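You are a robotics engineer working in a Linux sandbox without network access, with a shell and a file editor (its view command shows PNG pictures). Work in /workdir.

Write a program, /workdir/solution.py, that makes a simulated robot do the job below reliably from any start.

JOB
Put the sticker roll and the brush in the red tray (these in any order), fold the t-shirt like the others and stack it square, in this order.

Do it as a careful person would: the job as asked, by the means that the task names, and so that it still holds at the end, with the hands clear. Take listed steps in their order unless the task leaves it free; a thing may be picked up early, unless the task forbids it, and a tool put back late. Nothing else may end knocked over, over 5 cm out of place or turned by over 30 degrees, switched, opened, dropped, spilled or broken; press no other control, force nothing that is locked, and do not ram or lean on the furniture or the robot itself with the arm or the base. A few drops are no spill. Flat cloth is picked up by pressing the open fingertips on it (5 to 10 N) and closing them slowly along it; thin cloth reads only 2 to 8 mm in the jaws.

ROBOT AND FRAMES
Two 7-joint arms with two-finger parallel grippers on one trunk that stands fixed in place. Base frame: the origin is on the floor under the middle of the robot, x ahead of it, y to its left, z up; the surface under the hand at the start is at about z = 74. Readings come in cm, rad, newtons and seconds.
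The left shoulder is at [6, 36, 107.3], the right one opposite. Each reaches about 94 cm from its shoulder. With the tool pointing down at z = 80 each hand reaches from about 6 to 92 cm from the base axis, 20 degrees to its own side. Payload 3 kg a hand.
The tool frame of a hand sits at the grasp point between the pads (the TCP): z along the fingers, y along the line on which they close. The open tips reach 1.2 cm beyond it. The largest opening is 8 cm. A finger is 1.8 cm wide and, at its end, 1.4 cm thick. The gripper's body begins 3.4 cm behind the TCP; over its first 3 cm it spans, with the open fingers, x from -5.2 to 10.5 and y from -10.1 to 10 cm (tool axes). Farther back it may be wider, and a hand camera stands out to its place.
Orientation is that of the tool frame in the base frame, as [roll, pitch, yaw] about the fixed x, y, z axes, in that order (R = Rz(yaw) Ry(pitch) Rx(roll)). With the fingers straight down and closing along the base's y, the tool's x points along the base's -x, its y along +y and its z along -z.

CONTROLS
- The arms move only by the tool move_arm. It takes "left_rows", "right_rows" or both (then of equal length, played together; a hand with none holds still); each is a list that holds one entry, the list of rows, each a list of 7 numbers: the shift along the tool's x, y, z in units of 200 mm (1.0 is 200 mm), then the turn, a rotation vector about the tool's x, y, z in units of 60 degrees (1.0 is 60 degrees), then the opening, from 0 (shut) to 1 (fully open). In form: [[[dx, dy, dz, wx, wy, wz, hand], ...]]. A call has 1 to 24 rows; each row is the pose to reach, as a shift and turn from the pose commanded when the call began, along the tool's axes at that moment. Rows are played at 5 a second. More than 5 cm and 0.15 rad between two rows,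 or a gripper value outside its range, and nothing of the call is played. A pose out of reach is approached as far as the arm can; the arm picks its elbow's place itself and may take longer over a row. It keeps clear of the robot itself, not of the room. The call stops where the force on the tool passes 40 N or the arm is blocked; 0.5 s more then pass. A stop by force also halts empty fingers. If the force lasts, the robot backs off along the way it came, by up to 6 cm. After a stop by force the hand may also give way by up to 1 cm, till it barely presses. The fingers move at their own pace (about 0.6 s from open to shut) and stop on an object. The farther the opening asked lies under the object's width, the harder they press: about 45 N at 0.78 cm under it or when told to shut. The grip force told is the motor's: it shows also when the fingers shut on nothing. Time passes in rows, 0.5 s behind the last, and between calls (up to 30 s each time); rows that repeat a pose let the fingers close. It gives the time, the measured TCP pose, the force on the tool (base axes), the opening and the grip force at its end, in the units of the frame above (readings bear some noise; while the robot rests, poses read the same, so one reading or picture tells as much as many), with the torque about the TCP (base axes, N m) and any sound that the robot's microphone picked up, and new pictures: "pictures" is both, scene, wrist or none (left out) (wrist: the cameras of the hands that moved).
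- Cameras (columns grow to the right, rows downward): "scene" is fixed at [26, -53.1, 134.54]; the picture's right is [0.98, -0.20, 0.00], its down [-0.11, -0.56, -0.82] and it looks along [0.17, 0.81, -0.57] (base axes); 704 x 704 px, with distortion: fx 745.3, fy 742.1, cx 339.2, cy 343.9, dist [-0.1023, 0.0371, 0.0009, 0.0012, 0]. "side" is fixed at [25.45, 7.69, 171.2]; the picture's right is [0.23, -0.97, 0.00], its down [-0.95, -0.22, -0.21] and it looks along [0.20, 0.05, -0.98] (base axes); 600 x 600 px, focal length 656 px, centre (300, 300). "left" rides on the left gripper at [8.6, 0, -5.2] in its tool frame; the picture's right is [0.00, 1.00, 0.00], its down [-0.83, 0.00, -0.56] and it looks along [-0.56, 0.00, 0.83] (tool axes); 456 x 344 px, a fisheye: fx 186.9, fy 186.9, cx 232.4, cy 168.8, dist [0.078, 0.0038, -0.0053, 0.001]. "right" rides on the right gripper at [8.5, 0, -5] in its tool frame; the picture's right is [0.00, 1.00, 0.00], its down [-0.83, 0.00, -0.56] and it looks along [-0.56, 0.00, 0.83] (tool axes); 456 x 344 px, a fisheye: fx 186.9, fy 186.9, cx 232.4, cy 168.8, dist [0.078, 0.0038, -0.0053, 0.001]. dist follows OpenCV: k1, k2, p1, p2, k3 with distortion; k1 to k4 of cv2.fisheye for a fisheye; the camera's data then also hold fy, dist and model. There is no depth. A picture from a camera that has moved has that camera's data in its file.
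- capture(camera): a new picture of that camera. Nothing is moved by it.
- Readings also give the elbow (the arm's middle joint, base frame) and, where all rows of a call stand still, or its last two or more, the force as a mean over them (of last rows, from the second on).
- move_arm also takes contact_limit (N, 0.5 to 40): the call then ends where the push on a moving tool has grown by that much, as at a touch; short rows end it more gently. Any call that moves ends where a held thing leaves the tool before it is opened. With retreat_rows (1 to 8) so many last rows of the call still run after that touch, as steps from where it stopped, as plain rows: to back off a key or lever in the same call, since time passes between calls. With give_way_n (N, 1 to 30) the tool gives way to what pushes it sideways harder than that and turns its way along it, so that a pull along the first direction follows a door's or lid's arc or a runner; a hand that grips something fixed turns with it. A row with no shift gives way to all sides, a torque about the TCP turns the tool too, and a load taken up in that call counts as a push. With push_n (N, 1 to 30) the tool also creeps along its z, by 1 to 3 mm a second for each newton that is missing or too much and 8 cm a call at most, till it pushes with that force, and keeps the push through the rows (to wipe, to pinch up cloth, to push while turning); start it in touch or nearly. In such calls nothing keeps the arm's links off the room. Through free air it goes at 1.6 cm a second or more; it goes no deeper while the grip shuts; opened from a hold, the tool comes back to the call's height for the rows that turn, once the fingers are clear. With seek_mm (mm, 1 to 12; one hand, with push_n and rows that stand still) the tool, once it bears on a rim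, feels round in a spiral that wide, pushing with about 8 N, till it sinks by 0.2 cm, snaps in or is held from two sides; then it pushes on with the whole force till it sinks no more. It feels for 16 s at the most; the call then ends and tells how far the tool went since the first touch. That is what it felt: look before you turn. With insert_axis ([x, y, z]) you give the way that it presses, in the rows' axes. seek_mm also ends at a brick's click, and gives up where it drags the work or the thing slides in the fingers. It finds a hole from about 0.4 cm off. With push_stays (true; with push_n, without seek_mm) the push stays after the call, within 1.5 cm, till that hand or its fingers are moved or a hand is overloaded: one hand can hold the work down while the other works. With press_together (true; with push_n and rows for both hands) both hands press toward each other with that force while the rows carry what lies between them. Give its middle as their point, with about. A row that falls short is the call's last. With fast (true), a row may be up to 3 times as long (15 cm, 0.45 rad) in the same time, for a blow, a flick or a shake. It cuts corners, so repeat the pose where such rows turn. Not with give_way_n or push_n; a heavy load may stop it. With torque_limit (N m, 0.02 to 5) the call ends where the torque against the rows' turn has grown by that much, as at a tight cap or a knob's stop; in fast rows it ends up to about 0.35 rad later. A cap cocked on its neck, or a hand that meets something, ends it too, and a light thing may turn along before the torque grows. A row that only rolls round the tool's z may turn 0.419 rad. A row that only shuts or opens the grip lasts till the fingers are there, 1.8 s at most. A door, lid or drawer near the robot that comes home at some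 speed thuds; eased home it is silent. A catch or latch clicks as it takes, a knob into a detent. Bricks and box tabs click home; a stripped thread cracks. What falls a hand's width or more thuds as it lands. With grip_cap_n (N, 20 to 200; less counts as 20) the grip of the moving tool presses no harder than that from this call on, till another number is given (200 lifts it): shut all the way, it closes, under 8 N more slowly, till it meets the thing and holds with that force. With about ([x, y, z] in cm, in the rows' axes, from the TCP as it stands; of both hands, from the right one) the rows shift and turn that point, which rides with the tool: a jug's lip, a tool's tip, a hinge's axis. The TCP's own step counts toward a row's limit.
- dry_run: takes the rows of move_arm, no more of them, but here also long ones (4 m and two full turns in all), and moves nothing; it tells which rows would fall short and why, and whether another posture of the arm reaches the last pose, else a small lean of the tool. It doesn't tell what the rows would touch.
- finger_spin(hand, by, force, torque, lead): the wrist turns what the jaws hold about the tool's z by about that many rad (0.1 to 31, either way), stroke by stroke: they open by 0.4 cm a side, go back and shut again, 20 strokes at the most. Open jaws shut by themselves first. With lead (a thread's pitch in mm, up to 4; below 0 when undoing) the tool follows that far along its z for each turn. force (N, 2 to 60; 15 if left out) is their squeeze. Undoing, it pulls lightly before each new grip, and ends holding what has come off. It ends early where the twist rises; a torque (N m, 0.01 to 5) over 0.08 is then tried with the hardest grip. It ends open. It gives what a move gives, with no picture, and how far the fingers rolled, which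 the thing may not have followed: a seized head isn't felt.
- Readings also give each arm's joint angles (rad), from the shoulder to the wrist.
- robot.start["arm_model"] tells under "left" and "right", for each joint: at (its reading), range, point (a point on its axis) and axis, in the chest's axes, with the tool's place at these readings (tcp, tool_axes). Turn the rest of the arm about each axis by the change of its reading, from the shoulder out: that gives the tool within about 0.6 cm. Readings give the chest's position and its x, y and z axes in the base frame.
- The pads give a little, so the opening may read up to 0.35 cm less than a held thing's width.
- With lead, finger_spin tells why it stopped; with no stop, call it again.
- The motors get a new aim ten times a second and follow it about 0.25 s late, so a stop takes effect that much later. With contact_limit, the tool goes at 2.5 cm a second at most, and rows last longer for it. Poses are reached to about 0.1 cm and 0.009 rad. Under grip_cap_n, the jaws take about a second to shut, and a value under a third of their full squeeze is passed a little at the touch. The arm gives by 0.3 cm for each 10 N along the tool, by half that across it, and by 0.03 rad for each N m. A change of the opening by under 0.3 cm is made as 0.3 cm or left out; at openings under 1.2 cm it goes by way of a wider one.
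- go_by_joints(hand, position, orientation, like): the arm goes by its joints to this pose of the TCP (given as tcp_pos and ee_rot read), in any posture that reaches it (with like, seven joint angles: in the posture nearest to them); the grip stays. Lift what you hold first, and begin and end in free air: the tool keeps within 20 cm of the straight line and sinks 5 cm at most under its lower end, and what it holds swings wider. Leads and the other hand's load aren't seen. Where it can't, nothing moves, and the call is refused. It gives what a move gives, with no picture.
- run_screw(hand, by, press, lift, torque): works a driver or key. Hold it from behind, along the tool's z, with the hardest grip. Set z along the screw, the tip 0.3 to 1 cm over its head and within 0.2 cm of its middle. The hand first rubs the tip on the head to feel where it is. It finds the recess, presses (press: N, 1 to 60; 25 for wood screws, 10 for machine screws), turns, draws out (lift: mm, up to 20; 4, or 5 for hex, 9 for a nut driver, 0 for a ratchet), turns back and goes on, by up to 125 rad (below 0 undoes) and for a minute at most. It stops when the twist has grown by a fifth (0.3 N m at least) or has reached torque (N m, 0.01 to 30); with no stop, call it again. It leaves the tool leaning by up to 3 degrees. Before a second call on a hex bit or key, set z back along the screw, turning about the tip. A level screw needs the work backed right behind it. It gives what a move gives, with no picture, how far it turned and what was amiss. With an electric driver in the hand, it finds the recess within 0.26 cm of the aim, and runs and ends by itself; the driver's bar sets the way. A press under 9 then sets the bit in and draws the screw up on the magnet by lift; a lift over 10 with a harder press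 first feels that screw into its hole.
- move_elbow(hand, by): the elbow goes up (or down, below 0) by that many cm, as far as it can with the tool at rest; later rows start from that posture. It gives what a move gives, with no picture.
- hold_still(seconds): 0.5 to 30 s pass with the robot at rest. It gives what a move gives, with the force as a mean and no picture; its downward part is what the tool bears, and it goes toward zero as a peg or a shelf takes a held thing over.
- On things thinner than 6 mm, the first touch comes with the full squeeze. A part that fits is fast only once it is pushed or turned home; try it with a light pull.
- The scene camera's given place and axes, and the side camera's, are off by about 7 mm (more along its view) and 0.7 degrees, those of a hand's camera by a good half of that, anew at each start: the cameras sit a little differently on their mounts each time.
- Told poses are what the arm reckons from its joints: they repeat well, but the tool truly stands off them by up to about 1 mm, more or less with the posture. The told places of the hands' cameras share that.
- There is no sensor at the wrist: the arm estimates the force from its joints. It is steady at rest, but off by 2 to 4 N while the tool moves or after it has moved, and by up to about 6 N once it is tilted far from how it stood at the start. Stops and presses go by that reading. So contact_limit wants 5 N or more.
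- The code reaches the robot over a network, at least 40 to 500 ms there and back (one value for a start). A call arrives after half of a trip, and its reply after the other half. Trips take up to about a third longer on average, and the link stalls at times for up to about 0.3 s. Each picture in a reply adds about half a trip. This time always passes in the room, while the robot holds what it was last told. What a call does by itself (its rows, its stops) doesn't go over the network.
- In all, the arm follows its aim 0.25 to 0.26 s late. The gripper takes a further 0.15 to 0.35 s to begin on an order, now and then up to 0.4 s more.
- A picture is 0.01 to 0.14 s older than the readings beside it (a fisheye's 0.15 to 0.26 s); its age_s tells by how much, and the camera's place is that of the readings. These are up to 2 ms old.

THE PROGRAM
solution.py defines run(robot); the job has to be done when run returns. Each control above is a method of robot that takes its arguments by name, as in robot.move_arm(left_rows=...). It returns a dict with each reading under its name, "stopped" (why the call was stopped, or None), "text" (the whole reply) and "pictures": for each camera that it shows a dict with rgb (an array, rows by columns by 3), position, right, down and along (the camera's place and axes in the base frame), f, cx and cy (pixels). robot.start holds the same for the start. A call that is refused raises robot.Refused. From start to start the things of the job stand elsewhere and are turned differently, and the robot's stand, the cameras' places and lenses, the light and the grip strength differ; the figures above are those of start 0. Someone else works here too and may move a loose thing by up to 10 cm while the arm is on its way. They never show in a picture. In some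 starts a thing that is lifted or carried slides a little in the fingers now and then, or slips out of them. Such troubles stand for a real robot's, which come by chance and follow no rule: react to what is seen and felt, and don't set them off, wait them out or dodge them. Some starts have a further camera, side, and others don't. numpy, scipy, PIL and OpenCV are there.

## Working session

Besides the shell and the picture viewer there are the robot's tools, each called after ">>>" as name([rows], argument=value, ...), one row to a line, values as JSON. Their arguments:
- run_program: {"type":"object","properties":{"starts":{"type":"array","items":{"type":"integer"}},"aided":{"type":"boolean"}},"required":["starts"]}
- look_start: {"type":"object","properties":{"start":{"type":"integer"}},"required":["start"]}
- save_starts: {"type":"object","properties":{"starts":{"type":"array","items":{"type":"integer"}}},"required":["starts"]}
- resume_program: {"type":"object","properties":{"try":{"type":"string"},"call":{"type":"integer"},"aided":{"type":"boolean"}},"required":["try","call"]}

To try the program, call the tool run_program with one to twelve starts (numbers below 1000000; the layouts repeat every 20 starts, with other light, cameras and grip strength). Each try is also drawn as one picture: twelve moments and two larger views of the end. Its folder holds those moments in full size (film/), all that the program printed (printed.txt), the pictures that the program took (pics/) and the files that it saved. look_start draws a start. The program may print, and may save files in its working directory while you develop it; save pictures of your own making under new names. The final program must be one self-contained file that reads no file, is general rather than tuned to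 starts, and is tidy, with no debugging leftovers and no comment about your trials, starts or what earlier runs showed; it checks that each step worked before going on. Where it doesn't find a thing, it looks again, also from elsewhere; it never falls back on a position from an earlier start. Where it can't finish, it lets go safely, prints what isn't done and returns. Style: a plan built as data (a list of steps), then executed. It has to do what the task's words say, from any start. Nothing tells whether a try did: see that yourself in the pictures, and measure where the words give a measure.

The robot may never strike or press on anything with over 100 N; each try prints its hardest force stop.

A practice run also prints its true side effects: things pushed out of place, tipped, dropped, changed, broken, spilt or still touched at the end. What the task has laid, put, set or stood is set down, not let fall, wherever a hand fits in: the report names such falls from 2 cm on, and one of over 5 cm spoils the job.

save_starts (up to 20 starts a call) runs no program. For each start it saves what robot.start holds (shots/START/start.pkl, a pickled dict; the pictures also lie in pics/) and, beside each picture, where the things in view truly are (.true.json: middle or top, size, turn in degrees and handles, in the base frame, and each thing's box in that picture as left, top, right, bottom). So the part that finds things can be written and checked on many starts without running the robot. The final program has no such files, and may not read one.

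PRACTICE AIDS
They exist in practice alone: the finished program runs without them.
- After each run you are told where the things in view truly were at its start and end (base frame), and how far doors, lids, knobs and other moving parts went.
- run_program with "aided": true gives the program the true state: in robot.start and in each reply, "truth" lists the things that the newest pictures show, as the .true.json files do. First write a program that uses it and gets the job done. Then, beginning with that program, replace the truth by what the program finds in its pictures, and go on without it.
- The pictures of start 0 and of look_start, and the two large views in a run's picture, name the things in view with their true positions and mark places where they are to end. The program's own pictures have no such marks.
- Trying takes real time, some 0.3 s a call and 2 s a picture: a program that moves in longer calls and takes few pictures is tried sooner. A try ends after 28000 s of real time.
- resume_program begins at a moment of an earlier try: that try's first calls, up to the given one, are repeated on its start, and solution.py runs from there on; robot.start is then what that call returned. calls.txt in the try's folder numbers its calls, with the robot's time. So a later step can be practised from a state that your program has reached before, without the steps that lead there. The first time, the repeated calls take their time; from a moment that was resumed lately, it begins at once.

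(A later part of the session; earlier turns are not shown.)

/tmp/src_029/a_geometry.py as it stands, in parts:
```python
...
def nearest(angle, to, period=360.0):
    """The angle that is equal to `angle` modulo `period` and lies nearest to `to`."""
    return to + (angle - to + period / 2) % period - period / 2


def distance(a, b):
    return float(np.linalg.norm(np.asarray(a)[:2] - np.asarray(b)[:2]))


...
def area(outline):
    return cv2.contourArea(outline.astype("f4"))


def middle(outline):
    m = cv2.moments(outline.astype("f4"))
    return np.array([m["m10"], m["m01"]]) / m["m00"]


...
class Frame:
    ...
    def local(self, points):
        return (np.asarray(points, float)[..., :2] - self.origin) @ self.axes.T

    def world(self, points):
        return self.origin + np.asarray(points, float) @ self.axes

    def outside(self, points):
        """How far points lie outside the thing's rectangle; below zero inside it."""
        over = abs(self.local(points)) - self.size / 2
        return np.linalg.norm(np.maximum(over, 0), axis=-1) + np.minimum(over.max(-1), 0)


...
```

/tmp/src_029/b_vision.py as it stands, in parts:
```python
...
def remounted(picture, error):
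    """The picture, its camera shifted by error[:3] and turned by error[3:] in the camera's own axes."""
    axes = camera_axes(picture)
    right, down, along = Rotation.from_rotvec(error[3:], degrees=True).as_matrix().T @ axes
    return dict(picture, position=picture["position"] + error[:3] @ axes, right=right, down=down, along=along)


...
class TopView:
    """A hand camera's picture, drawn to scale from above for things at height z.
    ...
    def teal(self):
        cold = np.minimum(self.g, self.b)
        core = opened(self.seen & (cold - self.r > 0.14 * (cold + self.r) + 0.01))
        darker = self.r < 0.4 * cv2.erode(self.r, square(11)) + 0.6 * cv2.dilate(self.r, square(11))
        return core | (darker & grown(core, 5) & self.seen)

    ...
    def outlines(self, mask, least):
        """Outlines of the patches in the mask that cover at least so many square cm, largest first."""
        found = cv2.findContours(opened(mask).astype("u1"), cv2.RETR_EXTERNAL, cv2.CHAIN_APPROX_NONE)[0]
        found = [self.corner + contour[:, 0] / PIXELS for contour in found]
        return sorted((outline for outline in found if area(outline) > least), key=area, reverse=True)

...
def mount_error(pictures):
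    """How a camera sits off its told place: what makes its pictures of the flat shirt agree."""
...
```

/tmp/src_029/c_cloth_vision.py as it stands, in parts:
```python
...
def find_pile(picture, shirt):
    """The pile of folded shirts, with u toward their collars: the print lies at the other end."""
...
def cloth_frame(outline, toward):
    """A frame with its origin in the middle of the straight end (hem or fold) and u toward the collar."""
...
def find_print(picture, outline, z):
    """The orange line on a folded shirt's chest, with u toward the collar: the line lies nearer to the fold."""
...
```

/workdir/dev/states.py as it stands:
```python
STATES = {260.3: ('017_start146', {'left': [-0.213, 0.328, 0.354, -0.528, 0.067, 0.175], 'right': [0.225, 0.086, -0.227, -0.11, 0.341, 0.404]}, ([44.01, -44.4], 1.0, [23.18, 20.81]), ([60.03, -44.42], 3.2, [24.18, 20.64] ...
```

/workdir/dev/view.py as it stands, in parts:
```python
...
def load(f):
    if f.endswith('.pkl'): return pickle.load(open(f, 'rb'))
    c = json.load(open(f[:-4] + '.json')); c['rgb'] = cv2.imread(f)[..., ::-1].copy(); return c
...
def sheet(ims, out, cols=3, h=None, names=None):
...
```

```bash
cd /workdir; cat build.sh dev/dbg.py dev/hook.py dev/var.py dev/sigs.py dev/mkres.py dev/resume.py | head -200; ls runs/030_start277 runs/030_start277/pics | head -120 | tr '\n' ' '
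```

```text
#!/bin/bash
cd /workdir; cat src/[a-g]_*.py "$@" > solution.py
import sys,glob; sys.path.insert(0,'/workdir/dev')
from view import *
exec(''.join(open(f).read() for f in sorted(glob.glob('/workdir/src/[abc]_*.py'))))
def pk(run,k): return load(glob.glob('/workdir/runs/%s/p%02d_*.pkl'%(run,k))[0])
def desc(o): return None if o is None else (o.origin.round(1).tolist(), round(o.angle), o.size.round(1).tolist())

# ---- development hooks
import pickle, inspect
_log = []
_picture, _play, _count = Arms.picture, Arms.play, [0]
def _pic(self, hand):
    reply = self.robot.capture(camera=hand); p = remounted(reply["pictures"][hand], self.mount[hand]); names = [f.function for f in inspect.stack()[1:8]]
    tag = next((n for n in names if n not in ("look", "see_stack", "see_shirt", "<listcomp>")), "x")
    p["truth"] = reply.get("truth")
    _count[0] += 1; pickle.dump(p, open("p%02d_%s.pkl" % (_count[0], tag), "wb")); return p
def _pl(self, poses, **options):
    r = _play(self, poses, **options)
    miss = max(np.linalg.norm(self.pose(h).position - w[-1].position) for h, w in poses.items())
    if (r and "contact_limit" not in options) or (miss > 1.0 + 2 * (inspect.stack()[2].function == "travel") and not r and "push_n" not in options):
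        print("SHORT", self.reading["time_s"], r, inspect.stack()[2].function, [(h[0], self.pose(h).position.round().tolist(), w[-1].position.round().tolist()) for h, w in poses.items()])
    _log.append((inspect.stack()[2].function, {k: v for k, v in self.reading.items() if k not in ("pictures", "text")})); pickle.dump(_log, open("log.pickle", "wb"))
    if "contact_limit" in options and r and self.tips(list(poses)[0])[2] > 75.5: print("touch %.1f" % self.tips(list(poses)[0])[2], end="; ")
    return r
Arms.picture, Arms.play = _pic, _pl
_elbow = Arms.raise_elbow
def _el(self, hand):
    e = self.reading[hand + "_elbow"]; _elbow(self, hand)
    if e != self.reading[hand + "_elbow"]: _log.append(("elbow " + hand, {k: v for k, v in self.reading.items() if k != "pictures"}))
Arms.raise_elbow = _el
def _survey(job):
    survey(job); globals().update(VAR.get(which(job), {})); print(*VAR.get(which(job), {}).values(), end="; ")
PLAN[0] = PLAN[0]._replace(action=_survey)

def side_view(job):
    arms, pile = job.arms, job.pile
    rotation = tool(pile.angle - 90, -35) if pile.angle > 0 else tool(-88, -35)
    arms.travel({"right": Pose(np.array([*pile.world([2, 28]), 88]) - rotation @ CAMERA, rotation, OPEN)})
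    arms.picture("right")
PLAN.insert(-1, Step("side view", side_view, ()))


def _wrap(step):
    def check(job, *a):
        r = step.check(job, *a)
        if step.check in (is_halved, is_face_up, is_lined_up, hem_is_in_reach) and r:
            print(step.check.__name__[-5:], round(job.shirt.angle), job.shirt.size.round(1), end="; ")
        if step.check is is_stacked and r:
            pts = job.pile.local(_last[0]); chest = find_print(_last[1], _last[0], PILE + 1.2)
            creased_area(_last[1], _last[0], PILE + 1.2)
        return r
    return step._replace(check=check) if step.check else step
_last, _ss = [None, None], see_stack
def see_stack(job):
    r = _ss(job); _last[:] = r[::-1]; return r
PLAN[:] = map(_wrap, PLAN)
_cc = carry_cloth
def carry_cloth(arms, ways):
    _cc(arms, ways); print("/".join("%.2f" % arms.width(h) for h in ways), end=" ")

_ca = creased_area
def creased_area(*a):
    r = _ca(*a); print("cr %.0f" % r, end=" "); return r
def _square(job):
    r = is_square(job); pts = job.pile.local(_last[0])
    print("[c%.1f m%.1f" % job.collar, (pts.max(0) - job.pile.size / 2).round(1), (-pts.min(0) - job.pile.size / 2).round(1), "cr%.0f]" % _ca(_last[1], _last[0], PILE + 1.2), end=" "); return r
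PLAN[:] = [s._replace(check=_square) if s.action is square_up else s for s in PLAN]
VAR = {}
LAYOUTS = np.array([[29.9, -8.0, 52.0, 18.7, 54.4, 41.2], [34.9, -23.0, 58.7, 4.5, 59.5, 21.5], [34.9, -23.0, 59.9, 9.0, 64.0, 18.9], [34.9, -18.0, 58.1, 14.9, 74.8, 15.4], [34.9, -23.0, 56.6, 7.9, 59.9, 25.4], [29.9, -23.0, 65.5, 8.5, 53.2, 7.6], [29.9, -8.0, 53.6, 15.4, 62.7, 35.1], [29.9, -13.0, 60.5, 18.6, 65.0, 30.4], [34.9, -18.0, 64.2, 17.0, 65.8, 30.6], [24.9, -18.0, 36.0, 33.6, 55.9, 21.9], [34.9, -8.0, 42.2, 23.0, 63.7, 34.6], [24.9, -13.0, 51.6, 15.4, 48.0, 24.9], [24.9, -23.0, 51.1, 10.7, 46.0, 20.5], [24.9, -13.0, 49.3, 17.8, 49.6, 35.6], [24.9, -23.0, 62.6, 15.5, 52.8, 9.6], [24.9, -18.0, 51.8, 13.8, 49.1, 23.6], [34.9, -23.0, 55.2, 2.1, 64.2, 23.7], [34.9, -13.0, 60.1, 15.4, 62.5, 25.3], [34.9, -23.0, 58.7, 12.9, 56.7, 21.5], [24.9, -13.0, 49.4, 16.4, 60.6, 23.5]])
def which(job):
    p = [job.places[n].origin if n in job.places else [np.nan] * 2 for n in ("roll", "brush")]
    return int(np.nansum((LAYOUTS - np.r_[job.shirt.origin, p[0], p[1]]) ** 2 * [5, 5, 1, 1, 1, 1], axis=1).argmin())
# mkres.py tag run... : states just before the picture with that tag; writes dev/states.py
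exec(open('/workdir/dev/dbg.py').read())
tag=sys.argv[1]; out={}
for run in sys.argv[2:]:
    d='/workdir/runs/'+run+'/'
    mount={h:mount_error([pk(run,k) for k in ks]).round(3).tolist() for h,ks in (('left',(1,3,5)),('right',(2,4,6)))}
    name,_,nth=tag.partition('#')
    k=sorted(int(os.path.basename(f)[1:].split('_')[0]) for f in glob.glob(d+'p*[0-9]_'+name+'.pkl'))[int(nth or -1)]
    caps=[l.split() for l in open(d+'calls.txt') if 'capture' in l]
    call,t=int(caps[k-1][0]),float(caps[k-1][1])
    c=pk(run,k); pile=None
    if name in('stack','is_lined_up'):
        pc=load(sorted(glob.glob(d+'p*_see_pile.pkl'))[-1]); pile=find_pile(pc,(70,-10))
        o=find_cloth(c,pile.world([29,0]),75); sh=cloth_frame(o,pile.angle)
    else:
        o=find_cloth(c,np.array(c['position'][:2])); sh=cloth_frame(o,0)
    f=lambda x: x and (x.origin.round(2).tolist(),round(x.angle,1),x.size.round(2).tolist())
    out[t]=(run,mount,f(pile),f(sh)); print(run,call,t,f(pile),f(sh))
open('/workdir/dev/states.py','w').write('STATES = %r\n'%out)

def run(robot):
    job = Job(robot)
    name, mount, pile, shirt = STATES[min(STATES, key=lambda t: abs(t - robot.start["time_s"]))]
    job.arms.mount = {h: np.array(m) for h, m in mount.items()}
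    job.flat, job.pile, job.shirt = np.array([50.3, 36.4]), pile and Frame(*pile), Frame(*shirt)
    job.front = 20
    trial(job, int(name.split("start")[1]))
runs/030_start277: calls.txt film film.png pics printed.txt solution.py  runs/030_start277/pics: 000_left.json 000_left.png 000_right.json 000_right.png 000_scene.json 000_scene.png 000_side.json 000_side.png 002_left.json 002_left.png 003_right.json 003_right.png 006_left.json 006_left.png 007_right.json 007_right.png 010_left.json 010_left.png 011_right.json 011_right.png 015_left.json 015_left.png 017_left.json 017_left.png 020_left.json 020_left.png 033_left.json 033_left.png 035_left.json 035_left.png 038_left.json 038_left.png 040_left.json 040_left.png 043_left.json 043_left.png 055_left.json 055_left.png 057_left.json 057_left.png 060_right.json 060_right.png 074_right.json 074_right.png 077_right.json 077_right.png 092_right.json 092_right.png 094_right.json 094_right.png 096_right.json 096_right.png 106_right.json 106_right.png 114_right.json 114_right.png 116_right.json 116_right.png 130_right.json 130_right.png 133_right.json 133_right.png 135_right.json 135_right.png 137_right.json 137_right.png 150_right.json 150_right.png 153_right.json 153_right.png 155_right.json 155_right.png 157_right.json 157_right.png 163_right.json 163_right.png 166_right.json 166_right.png 168_right.json 168_right.png 170_right.json 170_right.png 177_right.json 177_right.png 179_right.json 179_right.png 181_right.json 181_right.png 183_right.json 183_right.png 190_right.json 190_right.png 192_right.json 192_right.png 198_right.json 198_right.png 201_right.json 201_right.png 210_right.json 210_right.png 212_right.json 212_right.png 218_right.json 218_right.png 
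```

```bash
cd /workdir; cat dev/view.py; sed -n '128,200p' runs/030_start277/calls.txt | cut -c1-110; cat > dev/raw.py <<'E'
# raw.py run hand from [to] : sheet of raw pictures
exec(open('/workdir/dev/dbg.py').read())
run,hand,a=sys.argv[1],sys.argv[2],int(sys.argv[3]); b=int(sys.argv[4]) if len(sys.argv)>4 else 999
fs=[f for f in sorted(glob.glob('/workdir/runs/%s/pics/*_%s.png'%(run,hand))) if a<=int(os.path.basename(f)[:3])<=b]
sheet([cv2.resize(load(f)['rgb'],None,fx=.7,fy=.7,interpolation=cv2.INTER_AREA) for f in fs],sys.argv[5] if len(sys.argv)>5 else '/workdir/v/a.jpg',4,None,[os.path.basename(f)[:3] for f in fs])
E
python3 dev/raw.py 030_start277 right 130 200 /workdir/v/a.jpg; python3 dev/raw.py 030_start279 right 125 210 /workdir/v/b.jpg; python3 dev/raw.py 030_start275 left 10 62 /workdir/v/c.jpg
```

```text
import sys, pickle, json, glob, os, numpy as np, cv2
sys.path.insert(0, '/workdir/dev')
from base import project
def load(f):
    if f.endswith('.pkl'): return pickle.load(open(f, 'rb'))
    c = json.load(open(f[:-4] + '.json')); c['rgb'] = cv2.imread(f)[..., ::-1].copy(); return c
def ortho(cam, box, z=74.3, ppc=10, grid=True):
    x0, x1, y0, y1 = box
    X, Y = np.meshgrid(np.arange(x1, x0, -1 / ppc), np.arange(y1, y0, -1 / ppc), indexing='ij')
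    u, v, ok = project(cam, np.stack([X, Y, np.full_like(X, z)], -1))
    im = cv2.remap(np.ascontiguousarray(cam['rgb']), u.astype('f4'), v.astype('f4'), cv2.INTER_CUBIC); im[~ok] = 0
    im = np.clip(255 * (im / 255.) ** 0.75, 0, 255).astype('u1')
    if grid:
        for x in range(int(np.ceil(x0 / 5) * 5), int(x1) + 1, 5):
            for y in range(int(np.ceil(y0 / 5) * 5), int(y1) + 1, 5):
                cv2.drawMarker(im, (int(round((y1 - y) * ppc)), int(round((x1 - x) * ppc))), (255, 0, 255), cv2.MARKER_CROSS, 5 if (x % 10 or y % 10) else 9)
            if x % 10 == 0: cv2.putText(im, str(x), (2, int((x1 - x) * ppc) + 4), 0, .4, (255, 255, 0))
        for y in range(int(np.ceil(y0 / 10) * 10), int(y1) + 1, 10): cv2.putText(im, str(y), (int((y1 - y) * ppc) - 10, 12), 0, .4, (255, 255, 0))
    return im
def sheet(ims, out, cols=3, h=None, names=None):
    if h: ims = [cv2.resize(i, (int(i.shape[1] * h / i.shape[0]), h), interpolation=cv2.INTER_AREA if i.shape[0] > h else cv2.INTER_CUBIC) for i in ims]
    H = max(i.shape[0] for i in ims); W = max(i.shape[1] for i in ims); rows = -(-len(ims) // cols)
    M = np.zeros((rows * H, min(cols, len(ims)) * W, 3), 'u1')
    for k, i in enumerate(ims):
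        i = np.ascontiguousarray(i)
        if names: cv2.putText(i, names[k], (25, i.shape[0] - 8), 0, .5, (255, 60, 60), 2)
        M[k // cols * H:k // cols * H + i.shape[0], k % cols * W:k % cols * W + i.shape[1]] = i
    cv2.imwrite(out, M[..., ::-1], [cv2.IMWRITE_JPEG_QUALITY, 88])
def last(): return sorted(glob.glob('/workdir/runs/*'))[-1]
if __name__ == '__main__':
    # view.py [run] cols h : all pkl of a run; names with _o are drawn from above
    run = last() if sys.argv[1] == '-' else glob.glob('/workdir/runs/' + sys.argv[1] + '*')[0]
    box = eval(sys.argv[2]); cols = int(sys.argv[3]); h = int(sys.argv[4]); pat = sys.argv[5] if len(sys.argv) > 5 else '*'
    fs = sorted(glob.glob(run + '/' + pat + '.pkl'))
    ims = [ortho(load(f), box) if '_o' in os.path.basename(f) else np.clip(255 * (load(f)['rgb'] / 255.) ** .75, 0, 255).astype('u1') for f in fs]
    sheet(ims, '/workdir/v/a.jpg', cols, h, [os.path.basename(f)[:-4] for f in fs])
128 283.1 s move_arm
129 284.8 s move_arm
130 285.9 s move_arm
131 288.6 s move_arm
132 289.0 s capture
133 292.1 s move_arm
134 292.5 s capture
135 294.7 s move_arm
136 295.1 s capture
137 297.6 s move_arm
138 298.0 s capture
139 300.1 s move_arm
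140 301.3 s move_arm
141 303.0 s move_arm
142 304.1 s move_arm
143 306.8 s move_arm
144 307.3 s capture
145 310.5 s move_arm
146 310.9 s capture
147 313.0 s move_arm
148 313.4 s capture
149 316.7 s move_arm
150 317.1 s capture
151 319.2 s move_arm
152 320.4 s move_arm
153 322.8 s move_arm
154 324.0 s move_arm
155 326.7 s move_arm
156 327.1 s capture
157 330.0 s move_arm
158 330.4 s capture
159 332.6 s move_arm
160 333.7 s move_arm
161 335.4 s move_arm
162 336.5 s move_arm
163 339.0 s move_arm
164 339.4 s capture
165 342.2 s move_arm
166 342.6 s capture
167 348.4 s move_arm
168 349.8 s move_arm
169 351.5 s move_arm
170 352.6 s move_arm
171 354.3 s move_arm
172 355.8 s move_arm
173 360.7 s move_arm
174 361.1 s capture
175 363.1 s move_arm
176 363.6 s capture
177 365.8 s move_arm
178 366.9 s move_arm
179 368.6 s move_arm
180 369.7 s move_arm
181 371.3 s move_arm
182 371.7 s capture
183 373.9 s move_arm
184 375.0 s move_arm
185 376.7 s move_arm
186 377.8 s move_arm
```

View /workdir/v/a.jpg

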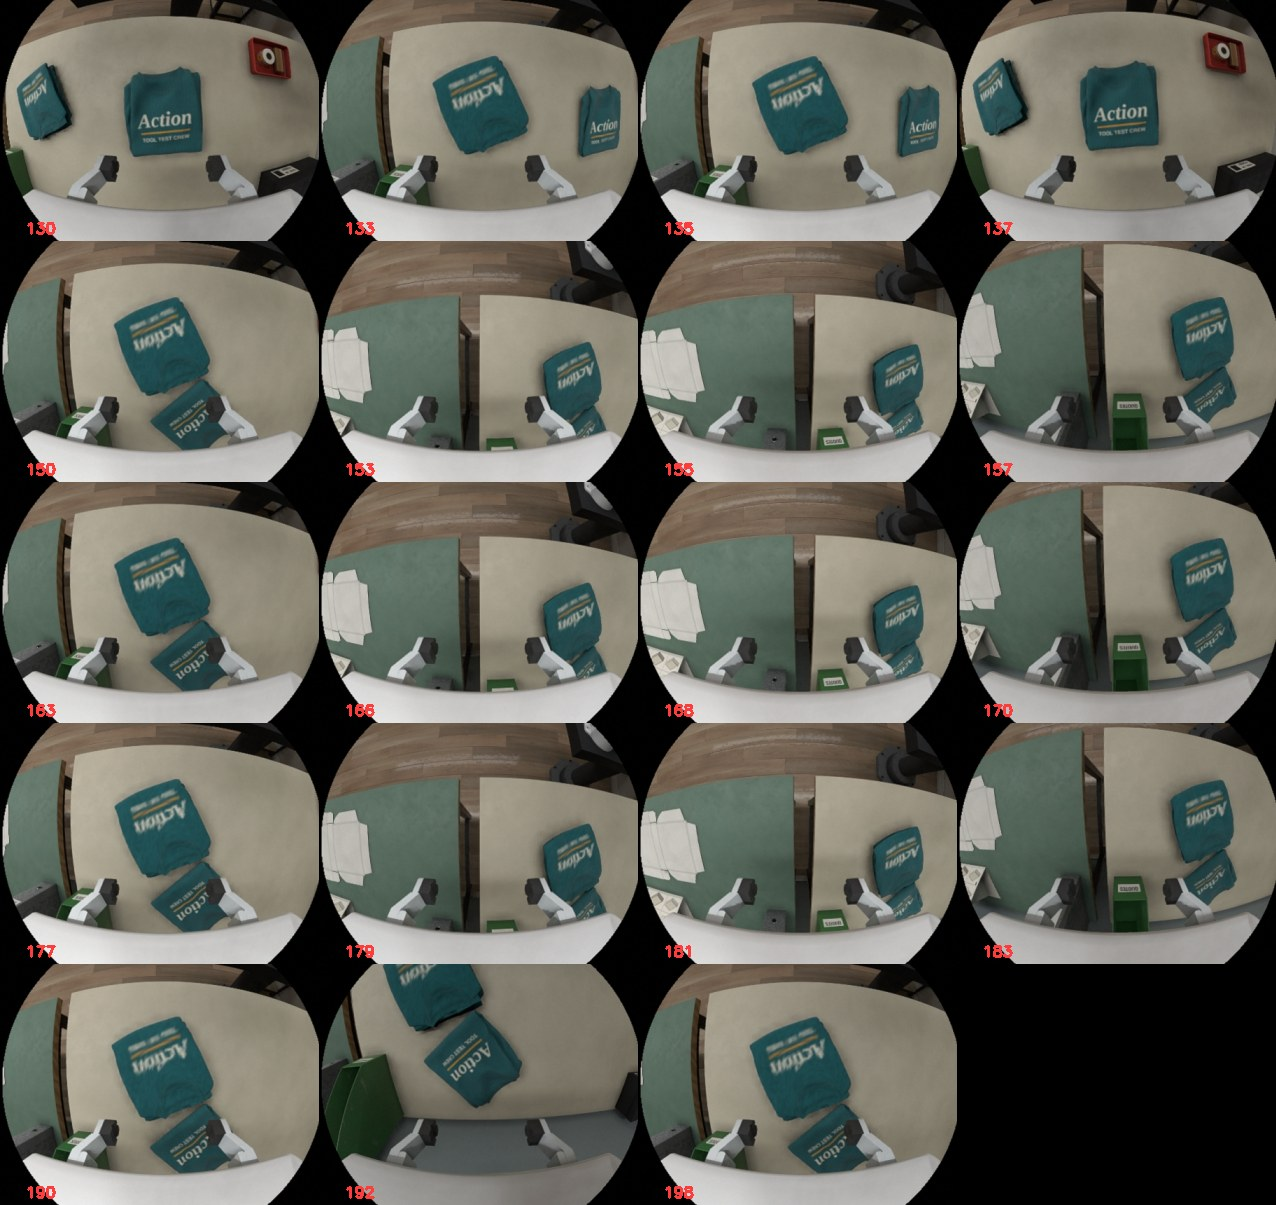

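View /workdir/v/b.jpg

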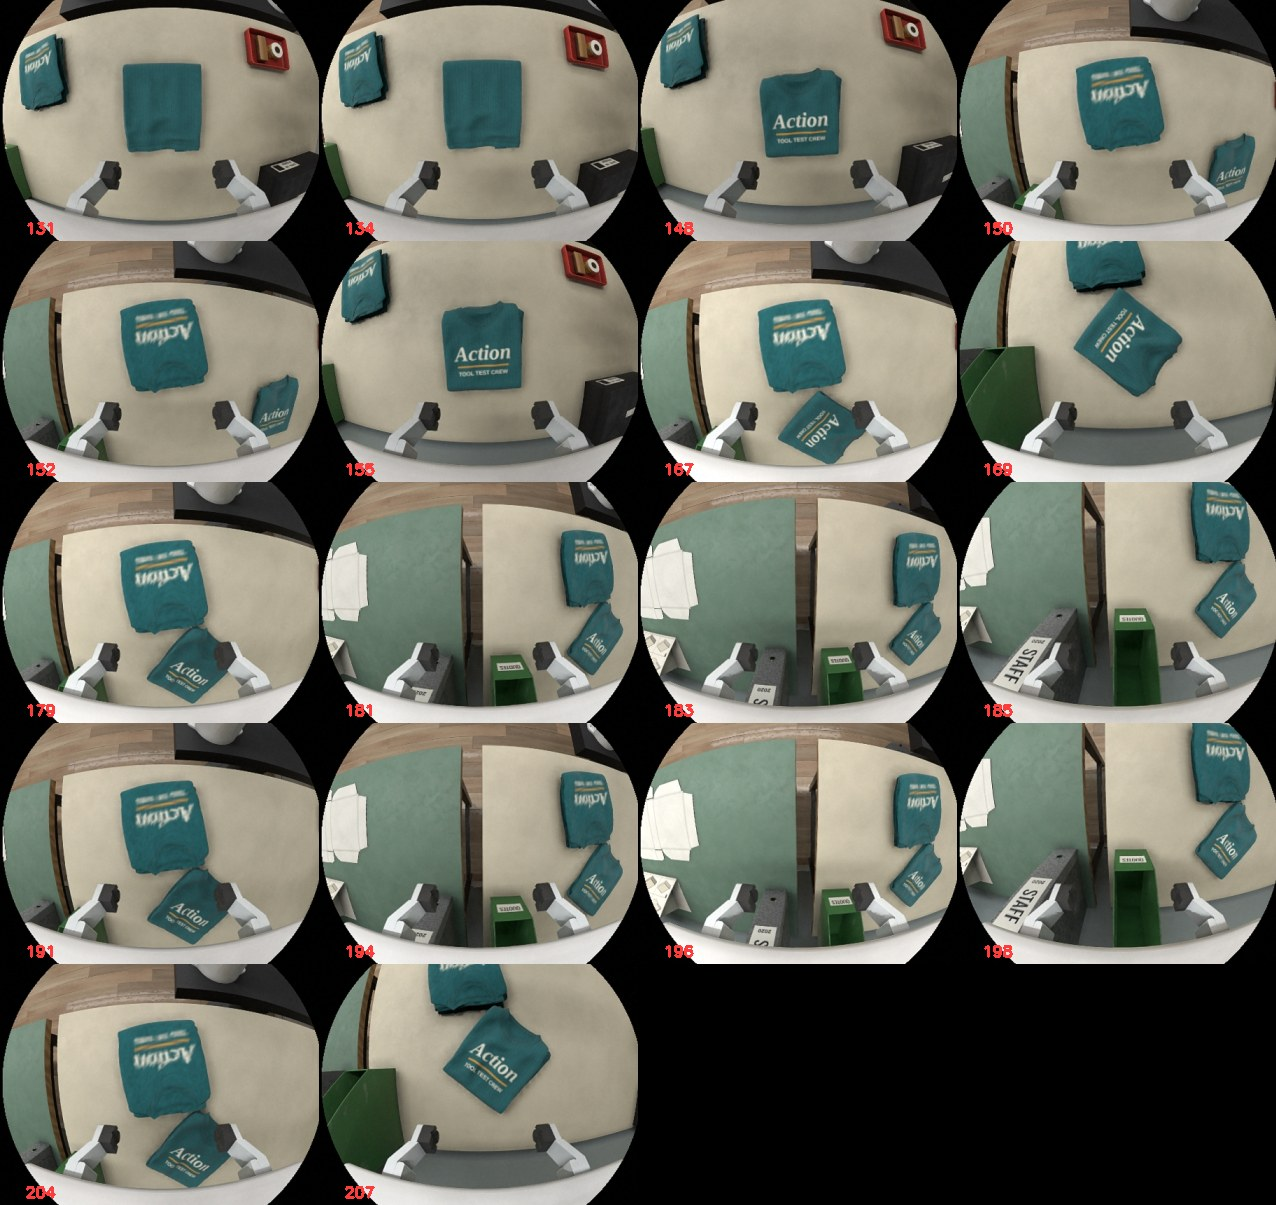

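View /workdir/v/c.jpg

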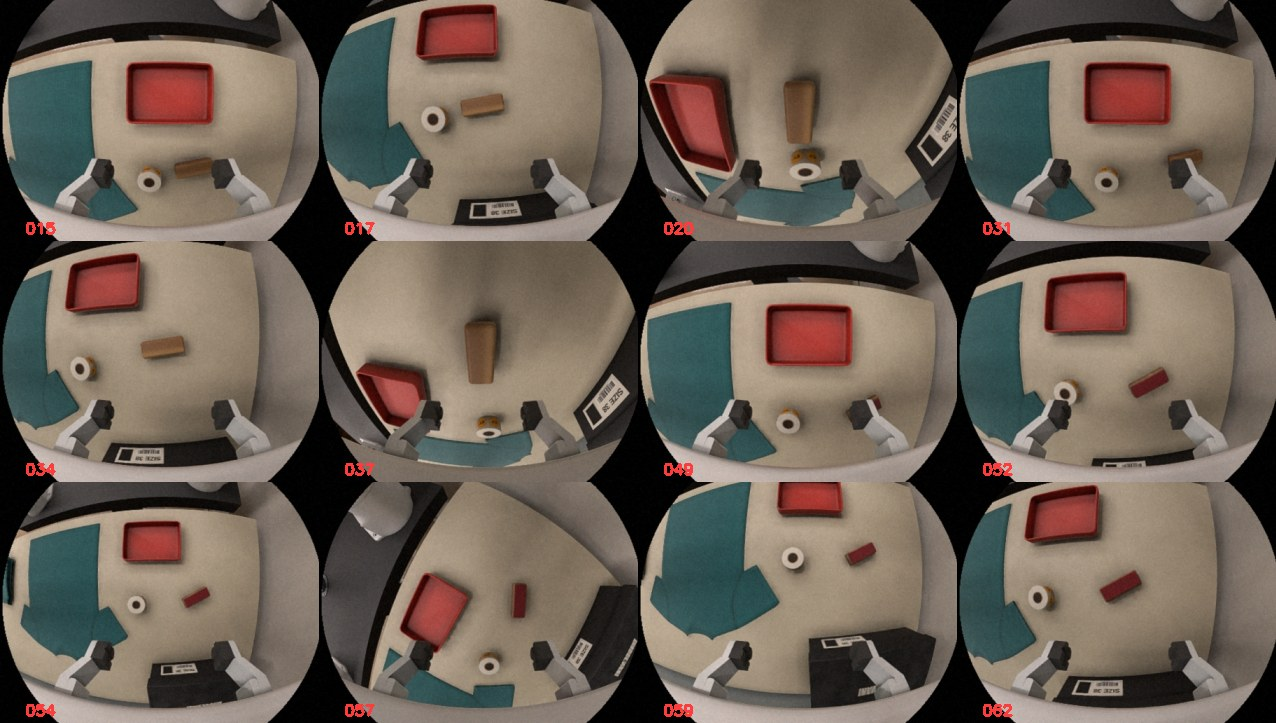

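```bash
cd /workdir; cat > dev/lag.py <<'E'
exec(open('/workdir/dev/dbg.py').read())
ld=lambda f:{k:(np.array(v) if isinstance(v,list) else v) for k,v in load(f).items()}
import multiprocessing as mp
def one(r):
    fs=[f for f in sorted(glob.glob(r+'/pics/*_right.png')) if '000_' not in f]
    err=mount_error([ld(f) for f in fs[:3]]); out=[]; pile=None
    for f in fs[6:]:
        p=remounted(ld(f),err); eye=p['position']
        if pile is None:
            q=find_pile(p,(eye[0],eye[1]+35))
            if q and distance(q.origin,eye)<4: pile=q; out.append('pile %d'%q.angle)
            continue
        if distance(eye,pile.origin)<8: continue
        view=TopView(p,75.0); m=view.teal()&(pile.outside(view.xy)>2.0)
        os_=[o for o in view.outlines(m,300) if distance(middle(o),pile.origin)>15 and area(o)<700]
        if not os_: continue
        o=os_[0]; ch=find_print(p,o,75.0)
        if ch is None: continue
        try: s=cloth_frame(o,ch.angle)
        except Exception as e: continue
        c=pile.local(s.world([s.size[0]/2,0]))
        out.append('%s:%d@%.0f,%.0f'%(os.path.basename(f)[:3],nearest(s.angle-pile.angle,0),*c))
    return r[-3:]+' '+' '.join(out[:7])
with mp.Pool(4) as P:
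    for l in P.map(one,sorted(sum([glob.glob('/workdir/runs/'+a+'_*') for a in sys.argv[1:]],[]))): print(l)
E
nproc; timeout 550 python3 dev/lag.py 029 030; head -3 runs/030_start279/calls.txt; ls runs/030_start279/film; python3 - <<'E'
import json
print(json.load(open('/workdir/runs/030_start279/pics/131_right.json')))
E
```

```text
2
260 pile 0 145:-178@15,40 159:-2@28,-0 163:-2@28,-0
261 pile 176 139:175@9,47 141:175@9,47 155:175@9,47 157:173@-19,49 159:176@9,47 162:173@-19,49
262 pile -178 138:170@10,51 140:170@10,51 155:170@10,51 157:167@-17,55 159:170@10,51 161:167@-17,55
263 pile 0 142:-178@15,35 157:-2@29,0 161:-2@28,0
264 pile 180 138:-159@9,51 140:-159@9,51 155:-159@9,51 157:-154@-17,41 161:-159@9,51 163:-155@-17,41
265 pile 180 138:-174@15,50 140:-174@15,50 156:-174@15,50 158:-168@-13,47 166:-174@15,50 168:-171@-13,47
266 pile 0 135:-179@13,37 149:-2@29,-0 153:-2@28,-0
267 pile -177 156:-156@9,43 158:-156@9,43 172:-156@9,43 174:-152@-16,32 176:-156@9,43 178:-152@-16,32
268 pile 3 146:177@10,42 161:4@28,0 171:1@28,0 176:1@28,0
269 pile -179 137:-172@23,43 139:-172@23,43 153:-172@23,43 156:-167@-5,39 164:-172@23,43 166:-170@-5,39
270 pile 0 137:-174@3,43 152:-1@28,0 156:-1@28,0
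271 pile 4 143:170@27,40 157:4@28,0 167:1@28,0 172:1@28,0
272 pile -180 141:-178@18,48 143:-179@18,48 158:-178@18,48 160:-173@-10,47 169:-178@18,48 171:-175@-10,47
273 pile 176 137:-167@11,45 140:-167@11,45 155:-167@11,45 157:-161@-17,39 165:-167@11,45 167:-166@-17,39
274 pile -180 144:175@17,49 146:175@17,49 160:175@17,49 162:173@-11,51 165:176@17,49 167:173@-11,51
275 
276 pile 181 154:-155@10,50 156:-155@10,50 170:-155@10,50 173:-153@-15,38 175:-155@10,50 177:-153@-15,38
277 pile -175 133:-160@7,43 135:-160@7,43 150:-160@7,43 153:-167@-1,40 163:-160@7,43 166:-168@-1,40
278 pile 179 141:172@10,48 144:172@10,48 158:172@10,48 160:167@-18,51 168:172@10,48 170:171@-18,51
279 pile 11 155:170@30,36 169:40@29,3 185:136@26,5 198:135@26,5 207:129@26,5
286 pile 1 143:-179@15,35 157:-4@28,-0 167:-2@28,-0 171:-1@28,-0
290 pile 0 138:-177@3,42 152:-3@28,-0 162:-1@28,0 166:-1@28,0
1 3.6 s move_arm
2 3.8 s capture
3 4.1 s capture
00_0s.png
01_27s.png
02_54s.png
03_71s.png
04_89s.png
05_114s.png
06_138s.png
07_174s.png
08_206s.png
09_244s.png
10_312s.png
11_363s.png
{'position': [51.66, -11.25, 110.16], 'right': [0.0047, 1.0, 0.0023], 'down': [0.9942, -0.0049, 0.1067], 'along': [0.1067, 0.0018, -0.9943], 'f': 186.9, 'cx': 232.4, 'cy': 168.8, 'fy': 186.9, 'dist': [0.078, 0.0038, -0.0053, 0.001], 'model': 'fisheye', 'age_s': 0.231}
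```

```bash
cd /workdir; grep -n "" runs/030_start279/calls.txt | sed -n '76,108p' | cut -d: -f2 | tr '\n' ';'; ls runs/030_start279/pics | grep right.png | tr '\n' ' '; python3 dev/raw.py 030_start279 right 85 125 /workdir/v/a.jpg
```

```text
76 143.7 s move_arm;77 145.1 s move_arm;78 146.0 s move_arm;79 147.5 s move_arm;80 148.9 s move_arm;81 151.4 s move_arm;82 151.5 s capture;83 154.7 s move_arm;84 156.0 s move_arm;85 158.3 s move_arm;86 160.8 s move_arm;87 161.8 s move_arm;88 164.9 s move_arm;89 165.1 s capture;90 167.0 s move_arm;91 167.2 s capture;92 171.6 s move_arm;93 174.0 s move_arm;94 175.6 s move_arm;95 177.3 s move_arm;96 180.4 s move_arm;97 181.8 s move_arm;98 184.5 s move_arm;99 184.7 s capture;100 189.2 s move_arm;101 194.8 s move_arm;102 198.1 s move_arm;103 199.9 s move_arm;104 204.1 s move_arm;105 204.2 s capture;106 205.8 s move_arm;107 206.0 s capture;108 210.9 s move_arm;000_right.png 003_right.png 007_right.png 010_right.png 058_right.png 073_right.png 075_right.png 089_right.png 091_right.png 103_right.png 112_right.png 114_right.png 124_right.png 131_right.png 134_right.png 148_right.png 150_right.png 152_right.png 155_right.png 167_right.png 169_right.png 179_right.png 181_right.png 183_right.png 185_right.png 191_right.png 194_right.png 196_right.png 198_right.png 204_right.png 207_right.png 213_right.png 215_right.png 222_right.png 224_right.png 230_right.png 
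```

View /workdir/v/a.jpg

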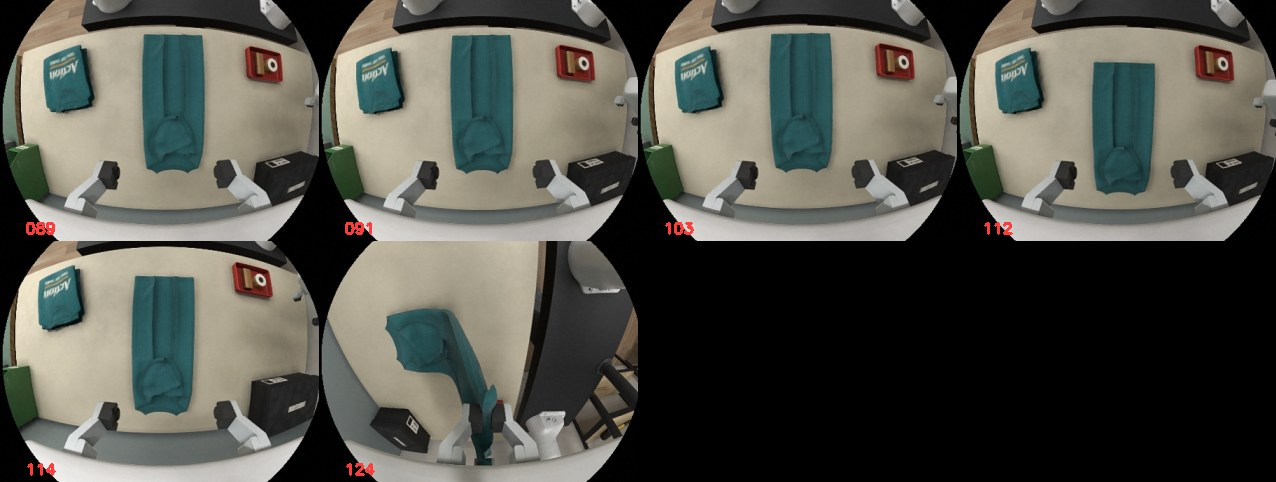

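```bash
cd /workdir; for r in 277 279; do paste <(grep capture runs/030_start$r/calls.txt | awk '{print $1"@"$2}') <(ls runs/030_start$r/pics | grep png | grep -v 000_) | tr '\t\n' '= '| sed 's/.png//g;s/_right/r/g;s/_left/l/g'; echo; echo; done; sed -n '60,82p' runs/030_start279/calls.txt | tr '\n' ';'; echo; sed -n '108,128p' runs/030_start277/calls.txt | tr '\n' ';'; cat dev/rb.sh; head -c 600 dev/trial.py
```

```text
2@3.6=002l 3@4.2=003r 5@9.1=006l 6@9.7=007r 8@14.7=010l 9@15.3=011r 12@22.9=015l 14@26.3=017l 16@30.8=020l 25@52.8=033l 27@55.4=035l 29@58.0=038l 31@61.3=040l 33@65.8=043l 42@89.6=055l 44@92.2=057l 46@96.3=060r 57@122.2=074r 59@124.8=077r 71@152.5=092r 73@155.1=094r 75@157.6=096r 83@177.1=106r 89@193.6=114r 91@196.0=116r 103@228.6=130r 105@233.0=133r 107@235.3=135r 109@239.5=137r 120@271.0=150r 122@274.6=153r 124@277.1=155r 126@279.9=157r 132@289.0=163r 134@292.5=166r 136@295.1=168r 138@298.0=170r 144@307.3=177r 146@310.9=179r 148@313.4=181r 150@317.1=183r 156@327.1=190r 158@330.4=192r 164@339.4=198r 166@342.6=201r 174@361.1=210r 176@363.6=212r 182@371.7=218r 

2@3.8=002l 3@4.1=003r 5@9.2=006l 6@9.4=007r 8@13.8=009l 9@14.0=010r 12@20.8=014l 14@23.7=016l 16@27.6=019l 25@47.8=031l 27@49.7=033l 29@51.6=035l 31@53.9=038l 33@57.6=040l 42@78.1=053l 44@80.1=055l 46@83.2=058r 57@107.5=073r 59@109.3=075r 70@132.8=089r 72@134.6=091r 82@151.5=103r 89@165.1=112r 91@167.2=114r 99@184.7=124r 105@204.2=131r 107@206.0=134r 119@235.3=148r 121@239.1=150r 123@240.7=152r 125@244.4=155r 136@272.4=167r 138@275.3=169r 146@296.1=179r 148@299.2=181r 150@301.3=183r 152@303.7=185r 158@311.6=191r 160@314.6=194r 162@316.5=196r 164@318.9=198r 170@326.6=204r 172@330.5=207r 178@339.1=213r 180@341.5=215r 186@348.8=222r 188@351.1=224r 194@357.9=230r 

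60 113.9 s move_arm;61 115.5 s move_arm;62 117.2 s move_arm;63 120.1 s move_arm;64 120.9 s move_arm;65 123.8 s move_arm;66 125.1 s move_arm;67 128.4 s move_arm;68 130.0 s move_arm;69 132.7 s move_arm;70 132.8 s capture;71 134.4 s move_arm;72 134.6 s capture;73 137.7 s move_arm;74 139.0 s move_arm;75 141.3 s move_arm;76 143.7 s move_arm;77 145.1 s move_arm;78 146.0 s move_arm;79 147.5 s move_arm;80 148.9 s move_arm;81 151.4 s move_arm;82 151.5 s capture;
108 239.1 s move_arm;109 239.5 s capture;110 245.3 s move_arm;111 248.1 s move_arm;112 249.4 s move_elbow;113 251.0 s move_arm;114 253.5 s move_arm;115 259.0 s move_arm;116 264.7 s move_arm;117 266.0 s move_arm;118 267.3 s move_arm;119 270.6 s move_arm;120 271.0 s capture;121 274.2 s move_arm;122 274.6 s capture;123 276.7 s move_arm;124 277.1 s capture;125 279.5 s move_arm;126 279.9 s capture;127 282.0 s move_arm;128 283.1 s move_arm;cd /workdir; ./build.sh dev/sigs.py dev/var.py dev/hook.py dev/states.py dev/resume.py dev/trial.py; python3 -c "import solution"

def spread(job, u, v, side, by, push):
    arms, pile = job.arms, job.pile
    def pose(z, opening, shift=0):
        return tips_at("right", pile.world([u, v + side * shift]), z, tool(pile.angle), opening)
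    arms.travel({"right": pose(PILE + 6, 8 - by)})
    arms.reach({"right": pose(PILE + 1.9, 8 - by)}, step=1.0)
    arms.play({"right": [arms.pose("right")] * 6}, push_n=push)
    z = arms.tips("right")[2]
    arms.play({"right": [pose(z, 8 - by + k, k / 2) for k in np.linspace(0, by, 8)] + [pose(z, 8, by / 2)] * 2}, push_n=push)
    arms.move({"right": arms.shifted("right", 5 * UP)})

de
```

```bash
cd /workdir; cp solution.py /workdir/dev/final_v1.txt; cat > solution.py <<'E'
def run(robot):
    r = robot.start
    print(r["time_s"], r["stopped"], {k[6:]: v for k, v in r.items() if k.startswith("right_")})
    r = robot.hold_still(seconds=1.0)
    print(r["right_contact_force"], r["right_tcp_pos"])
E
```

```text
(no output)
```

>>> resume_program(try="030_start279", call=76)

```text
start 279: the program ran to its end; ended at 145 s after 1 calls; force stops 1, the hardest at 40 N; side effects: none; picture: runs/031_start279/film.png
truly, at the start (base frame, cm): sticker roll middle [49.4, 16.4, 75.5], turned 40.0 degrees; red tray top [33.0, 23.0, 74.4], turned 90.0 degrees; brush middle [60.6, 23.4, 75.2], turned 156.0 degrees; teal t-shirt middle [50.9, -13.0, 74.2], its own corners (two of the hem, then the upper outer ends) [[24.9, -31.2, 74.2], [24.9, 5.2, 74.3], [63.6, 14.5, 74.3], [63.6, -40.5, 74.3]], the middle of its top edge [73.3, -13.0, 74.2], 100% lying open; box lid middle [81.0, 39.0, 84.2], turned -86.0 degrees; red tray middle [33.0, 23.0, 75.5], turned -90.0 degrees; shoe box middle [81.0, 39.0, 79.8], turned -86.0 degrees
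truly, at the end (base frame, cm): sticker roll middle [33.0, 25.4, 75.9], turned 20.0 degrees; red tray top [33.0, 23.0, 74.4], turned 90.0 degrees; brush middle [33.1, 19.9, 75.6], turned -180.0 degrees; teal t-shirt middle [50.5, -12.7, 74.6], its own corners (two of the hem, then the upper outer ends) [[25.3, -15.8, 75.8], [25.2, -9.7, 75.8], [63.0, -17.9, 74.7], [62.6, -7.4, 76.2]], the middle of its top edge [72.9, -12.8, 74.2], 54% lying open; red tray middle [33.0, 23.0, 75.5], turned -90.0 degrees; box lid middle [81.0, 39.0, 84.2], turned -86.0 degrees; shoe box middle [81.0, 39.0, 79.8], turned -86.0 degrees
143.7 stopped in row 9 (right hand): the force on the tool passed its limit at 40 N (the readings are from after the stop); the commanded pose is now the measured one {'tcp_pos': [80.22, -12.72, 75.38], 'ee_rot': [3.141, 0.113, -3.138], 'contact_force': [0.6, 3.5, 1.3], 'wrist_torque': [-0.33, 0.02, -0.02], 'gripper_width': 4.0, 'gripper_force': 0.0, 'joint angles': [0.304, 1.127, 0.009, 1.141, -0.063, 0.764, 0.346], 'elbow': [36.59, -26.38, 113.41]}
[0.5, 3.3, 1.5] [80.21, -12.7, 75.4]
```

>>> resume_program(try="030_start279", call=75)

```text
start 279: the program ran to its end; ended at 143 s after 1 calls; force stops 0; side effects: merch tee is still touched; picture: runs/032_start279/film.png
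truly, at the start (base frame, cm): sticker roll middle [49.4, 16.4, 75.5], turned 40.0 degrees; red tray top [33.0, 23.0, 74.4], turned 90.0 degrees; brush middle [60.6, 23.4, 75.2], turned 156.0 degrees; teal t-shirt middle [50.9, -13.0, 74.2], its own corners (two of the hem, then the upper outer ends) [[24.9, -31.2, 74.2], [24.9, 5.2, 74.3], [63.6, 14.5, 74.3], [63.6, -40.5, 74.3]], the middle of its top edge [73.3, -13.0, 74.2], 100% lying open; box lid middle [81.0, 39.0, 84.2], turned -86.0 degrees; red tray middle [33.0, 23.0, 75.5], turned -90.0 degrees; shoe box middle [81.0, 39.0, 79.8], turned -86.0 degrees
truly, at the end (base frame, cm): sticker roll middle [33.0, 25.4, 75.9], turned 20.0 degrees; red tray top [33.0, 23.0, 74.4], turned 90.0 degrees; brush middle [33.1, 19.9, 75.6], turned -180.0 degrees; teal t-shirt middle [50.5, -12.7, 74.6], its own corners (two of the hem, then the upper outer ends) [[25.3, -15.8, 75.8], [25.2, -9.7, 75.8], [63.0, -17.9, 74.7], [62.6, -7.4, 76.2]], the middle of its top edge [72.9, -12.8, 74.2], 54% lying open; red tray middle [33.0, 23.0, 75.5], turned -90.0 degrees; box lid middle [81.0, 39.0, 84.2], turned -86.0 degrees; shoe box middle [81.0, 39.0, 79.8], turned -86.0 degrees
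141.3 None {'tcp_pos': [70.95, -12.72, 75.78], 'ee_rot': [-3.138, 0.001, 3.137], 'contact_force': [-0.1, -0.5, 5.0], 'mean force': [-0.09, -0.4, 4.98], 'wrist_torque': [0.08, 0.17, 0.1], 'gripper_width': 4.0, 'gripper_force': 0.0, 'joint angles': [0.316, 0.88, 0.033, 1.581, -0.045, 0.681, 0.377], 'elbow': [34.08, -26.61, 121.1]}
[-0.1, -0.4, 5.1] [70.95, -12.72, 75.78]
```

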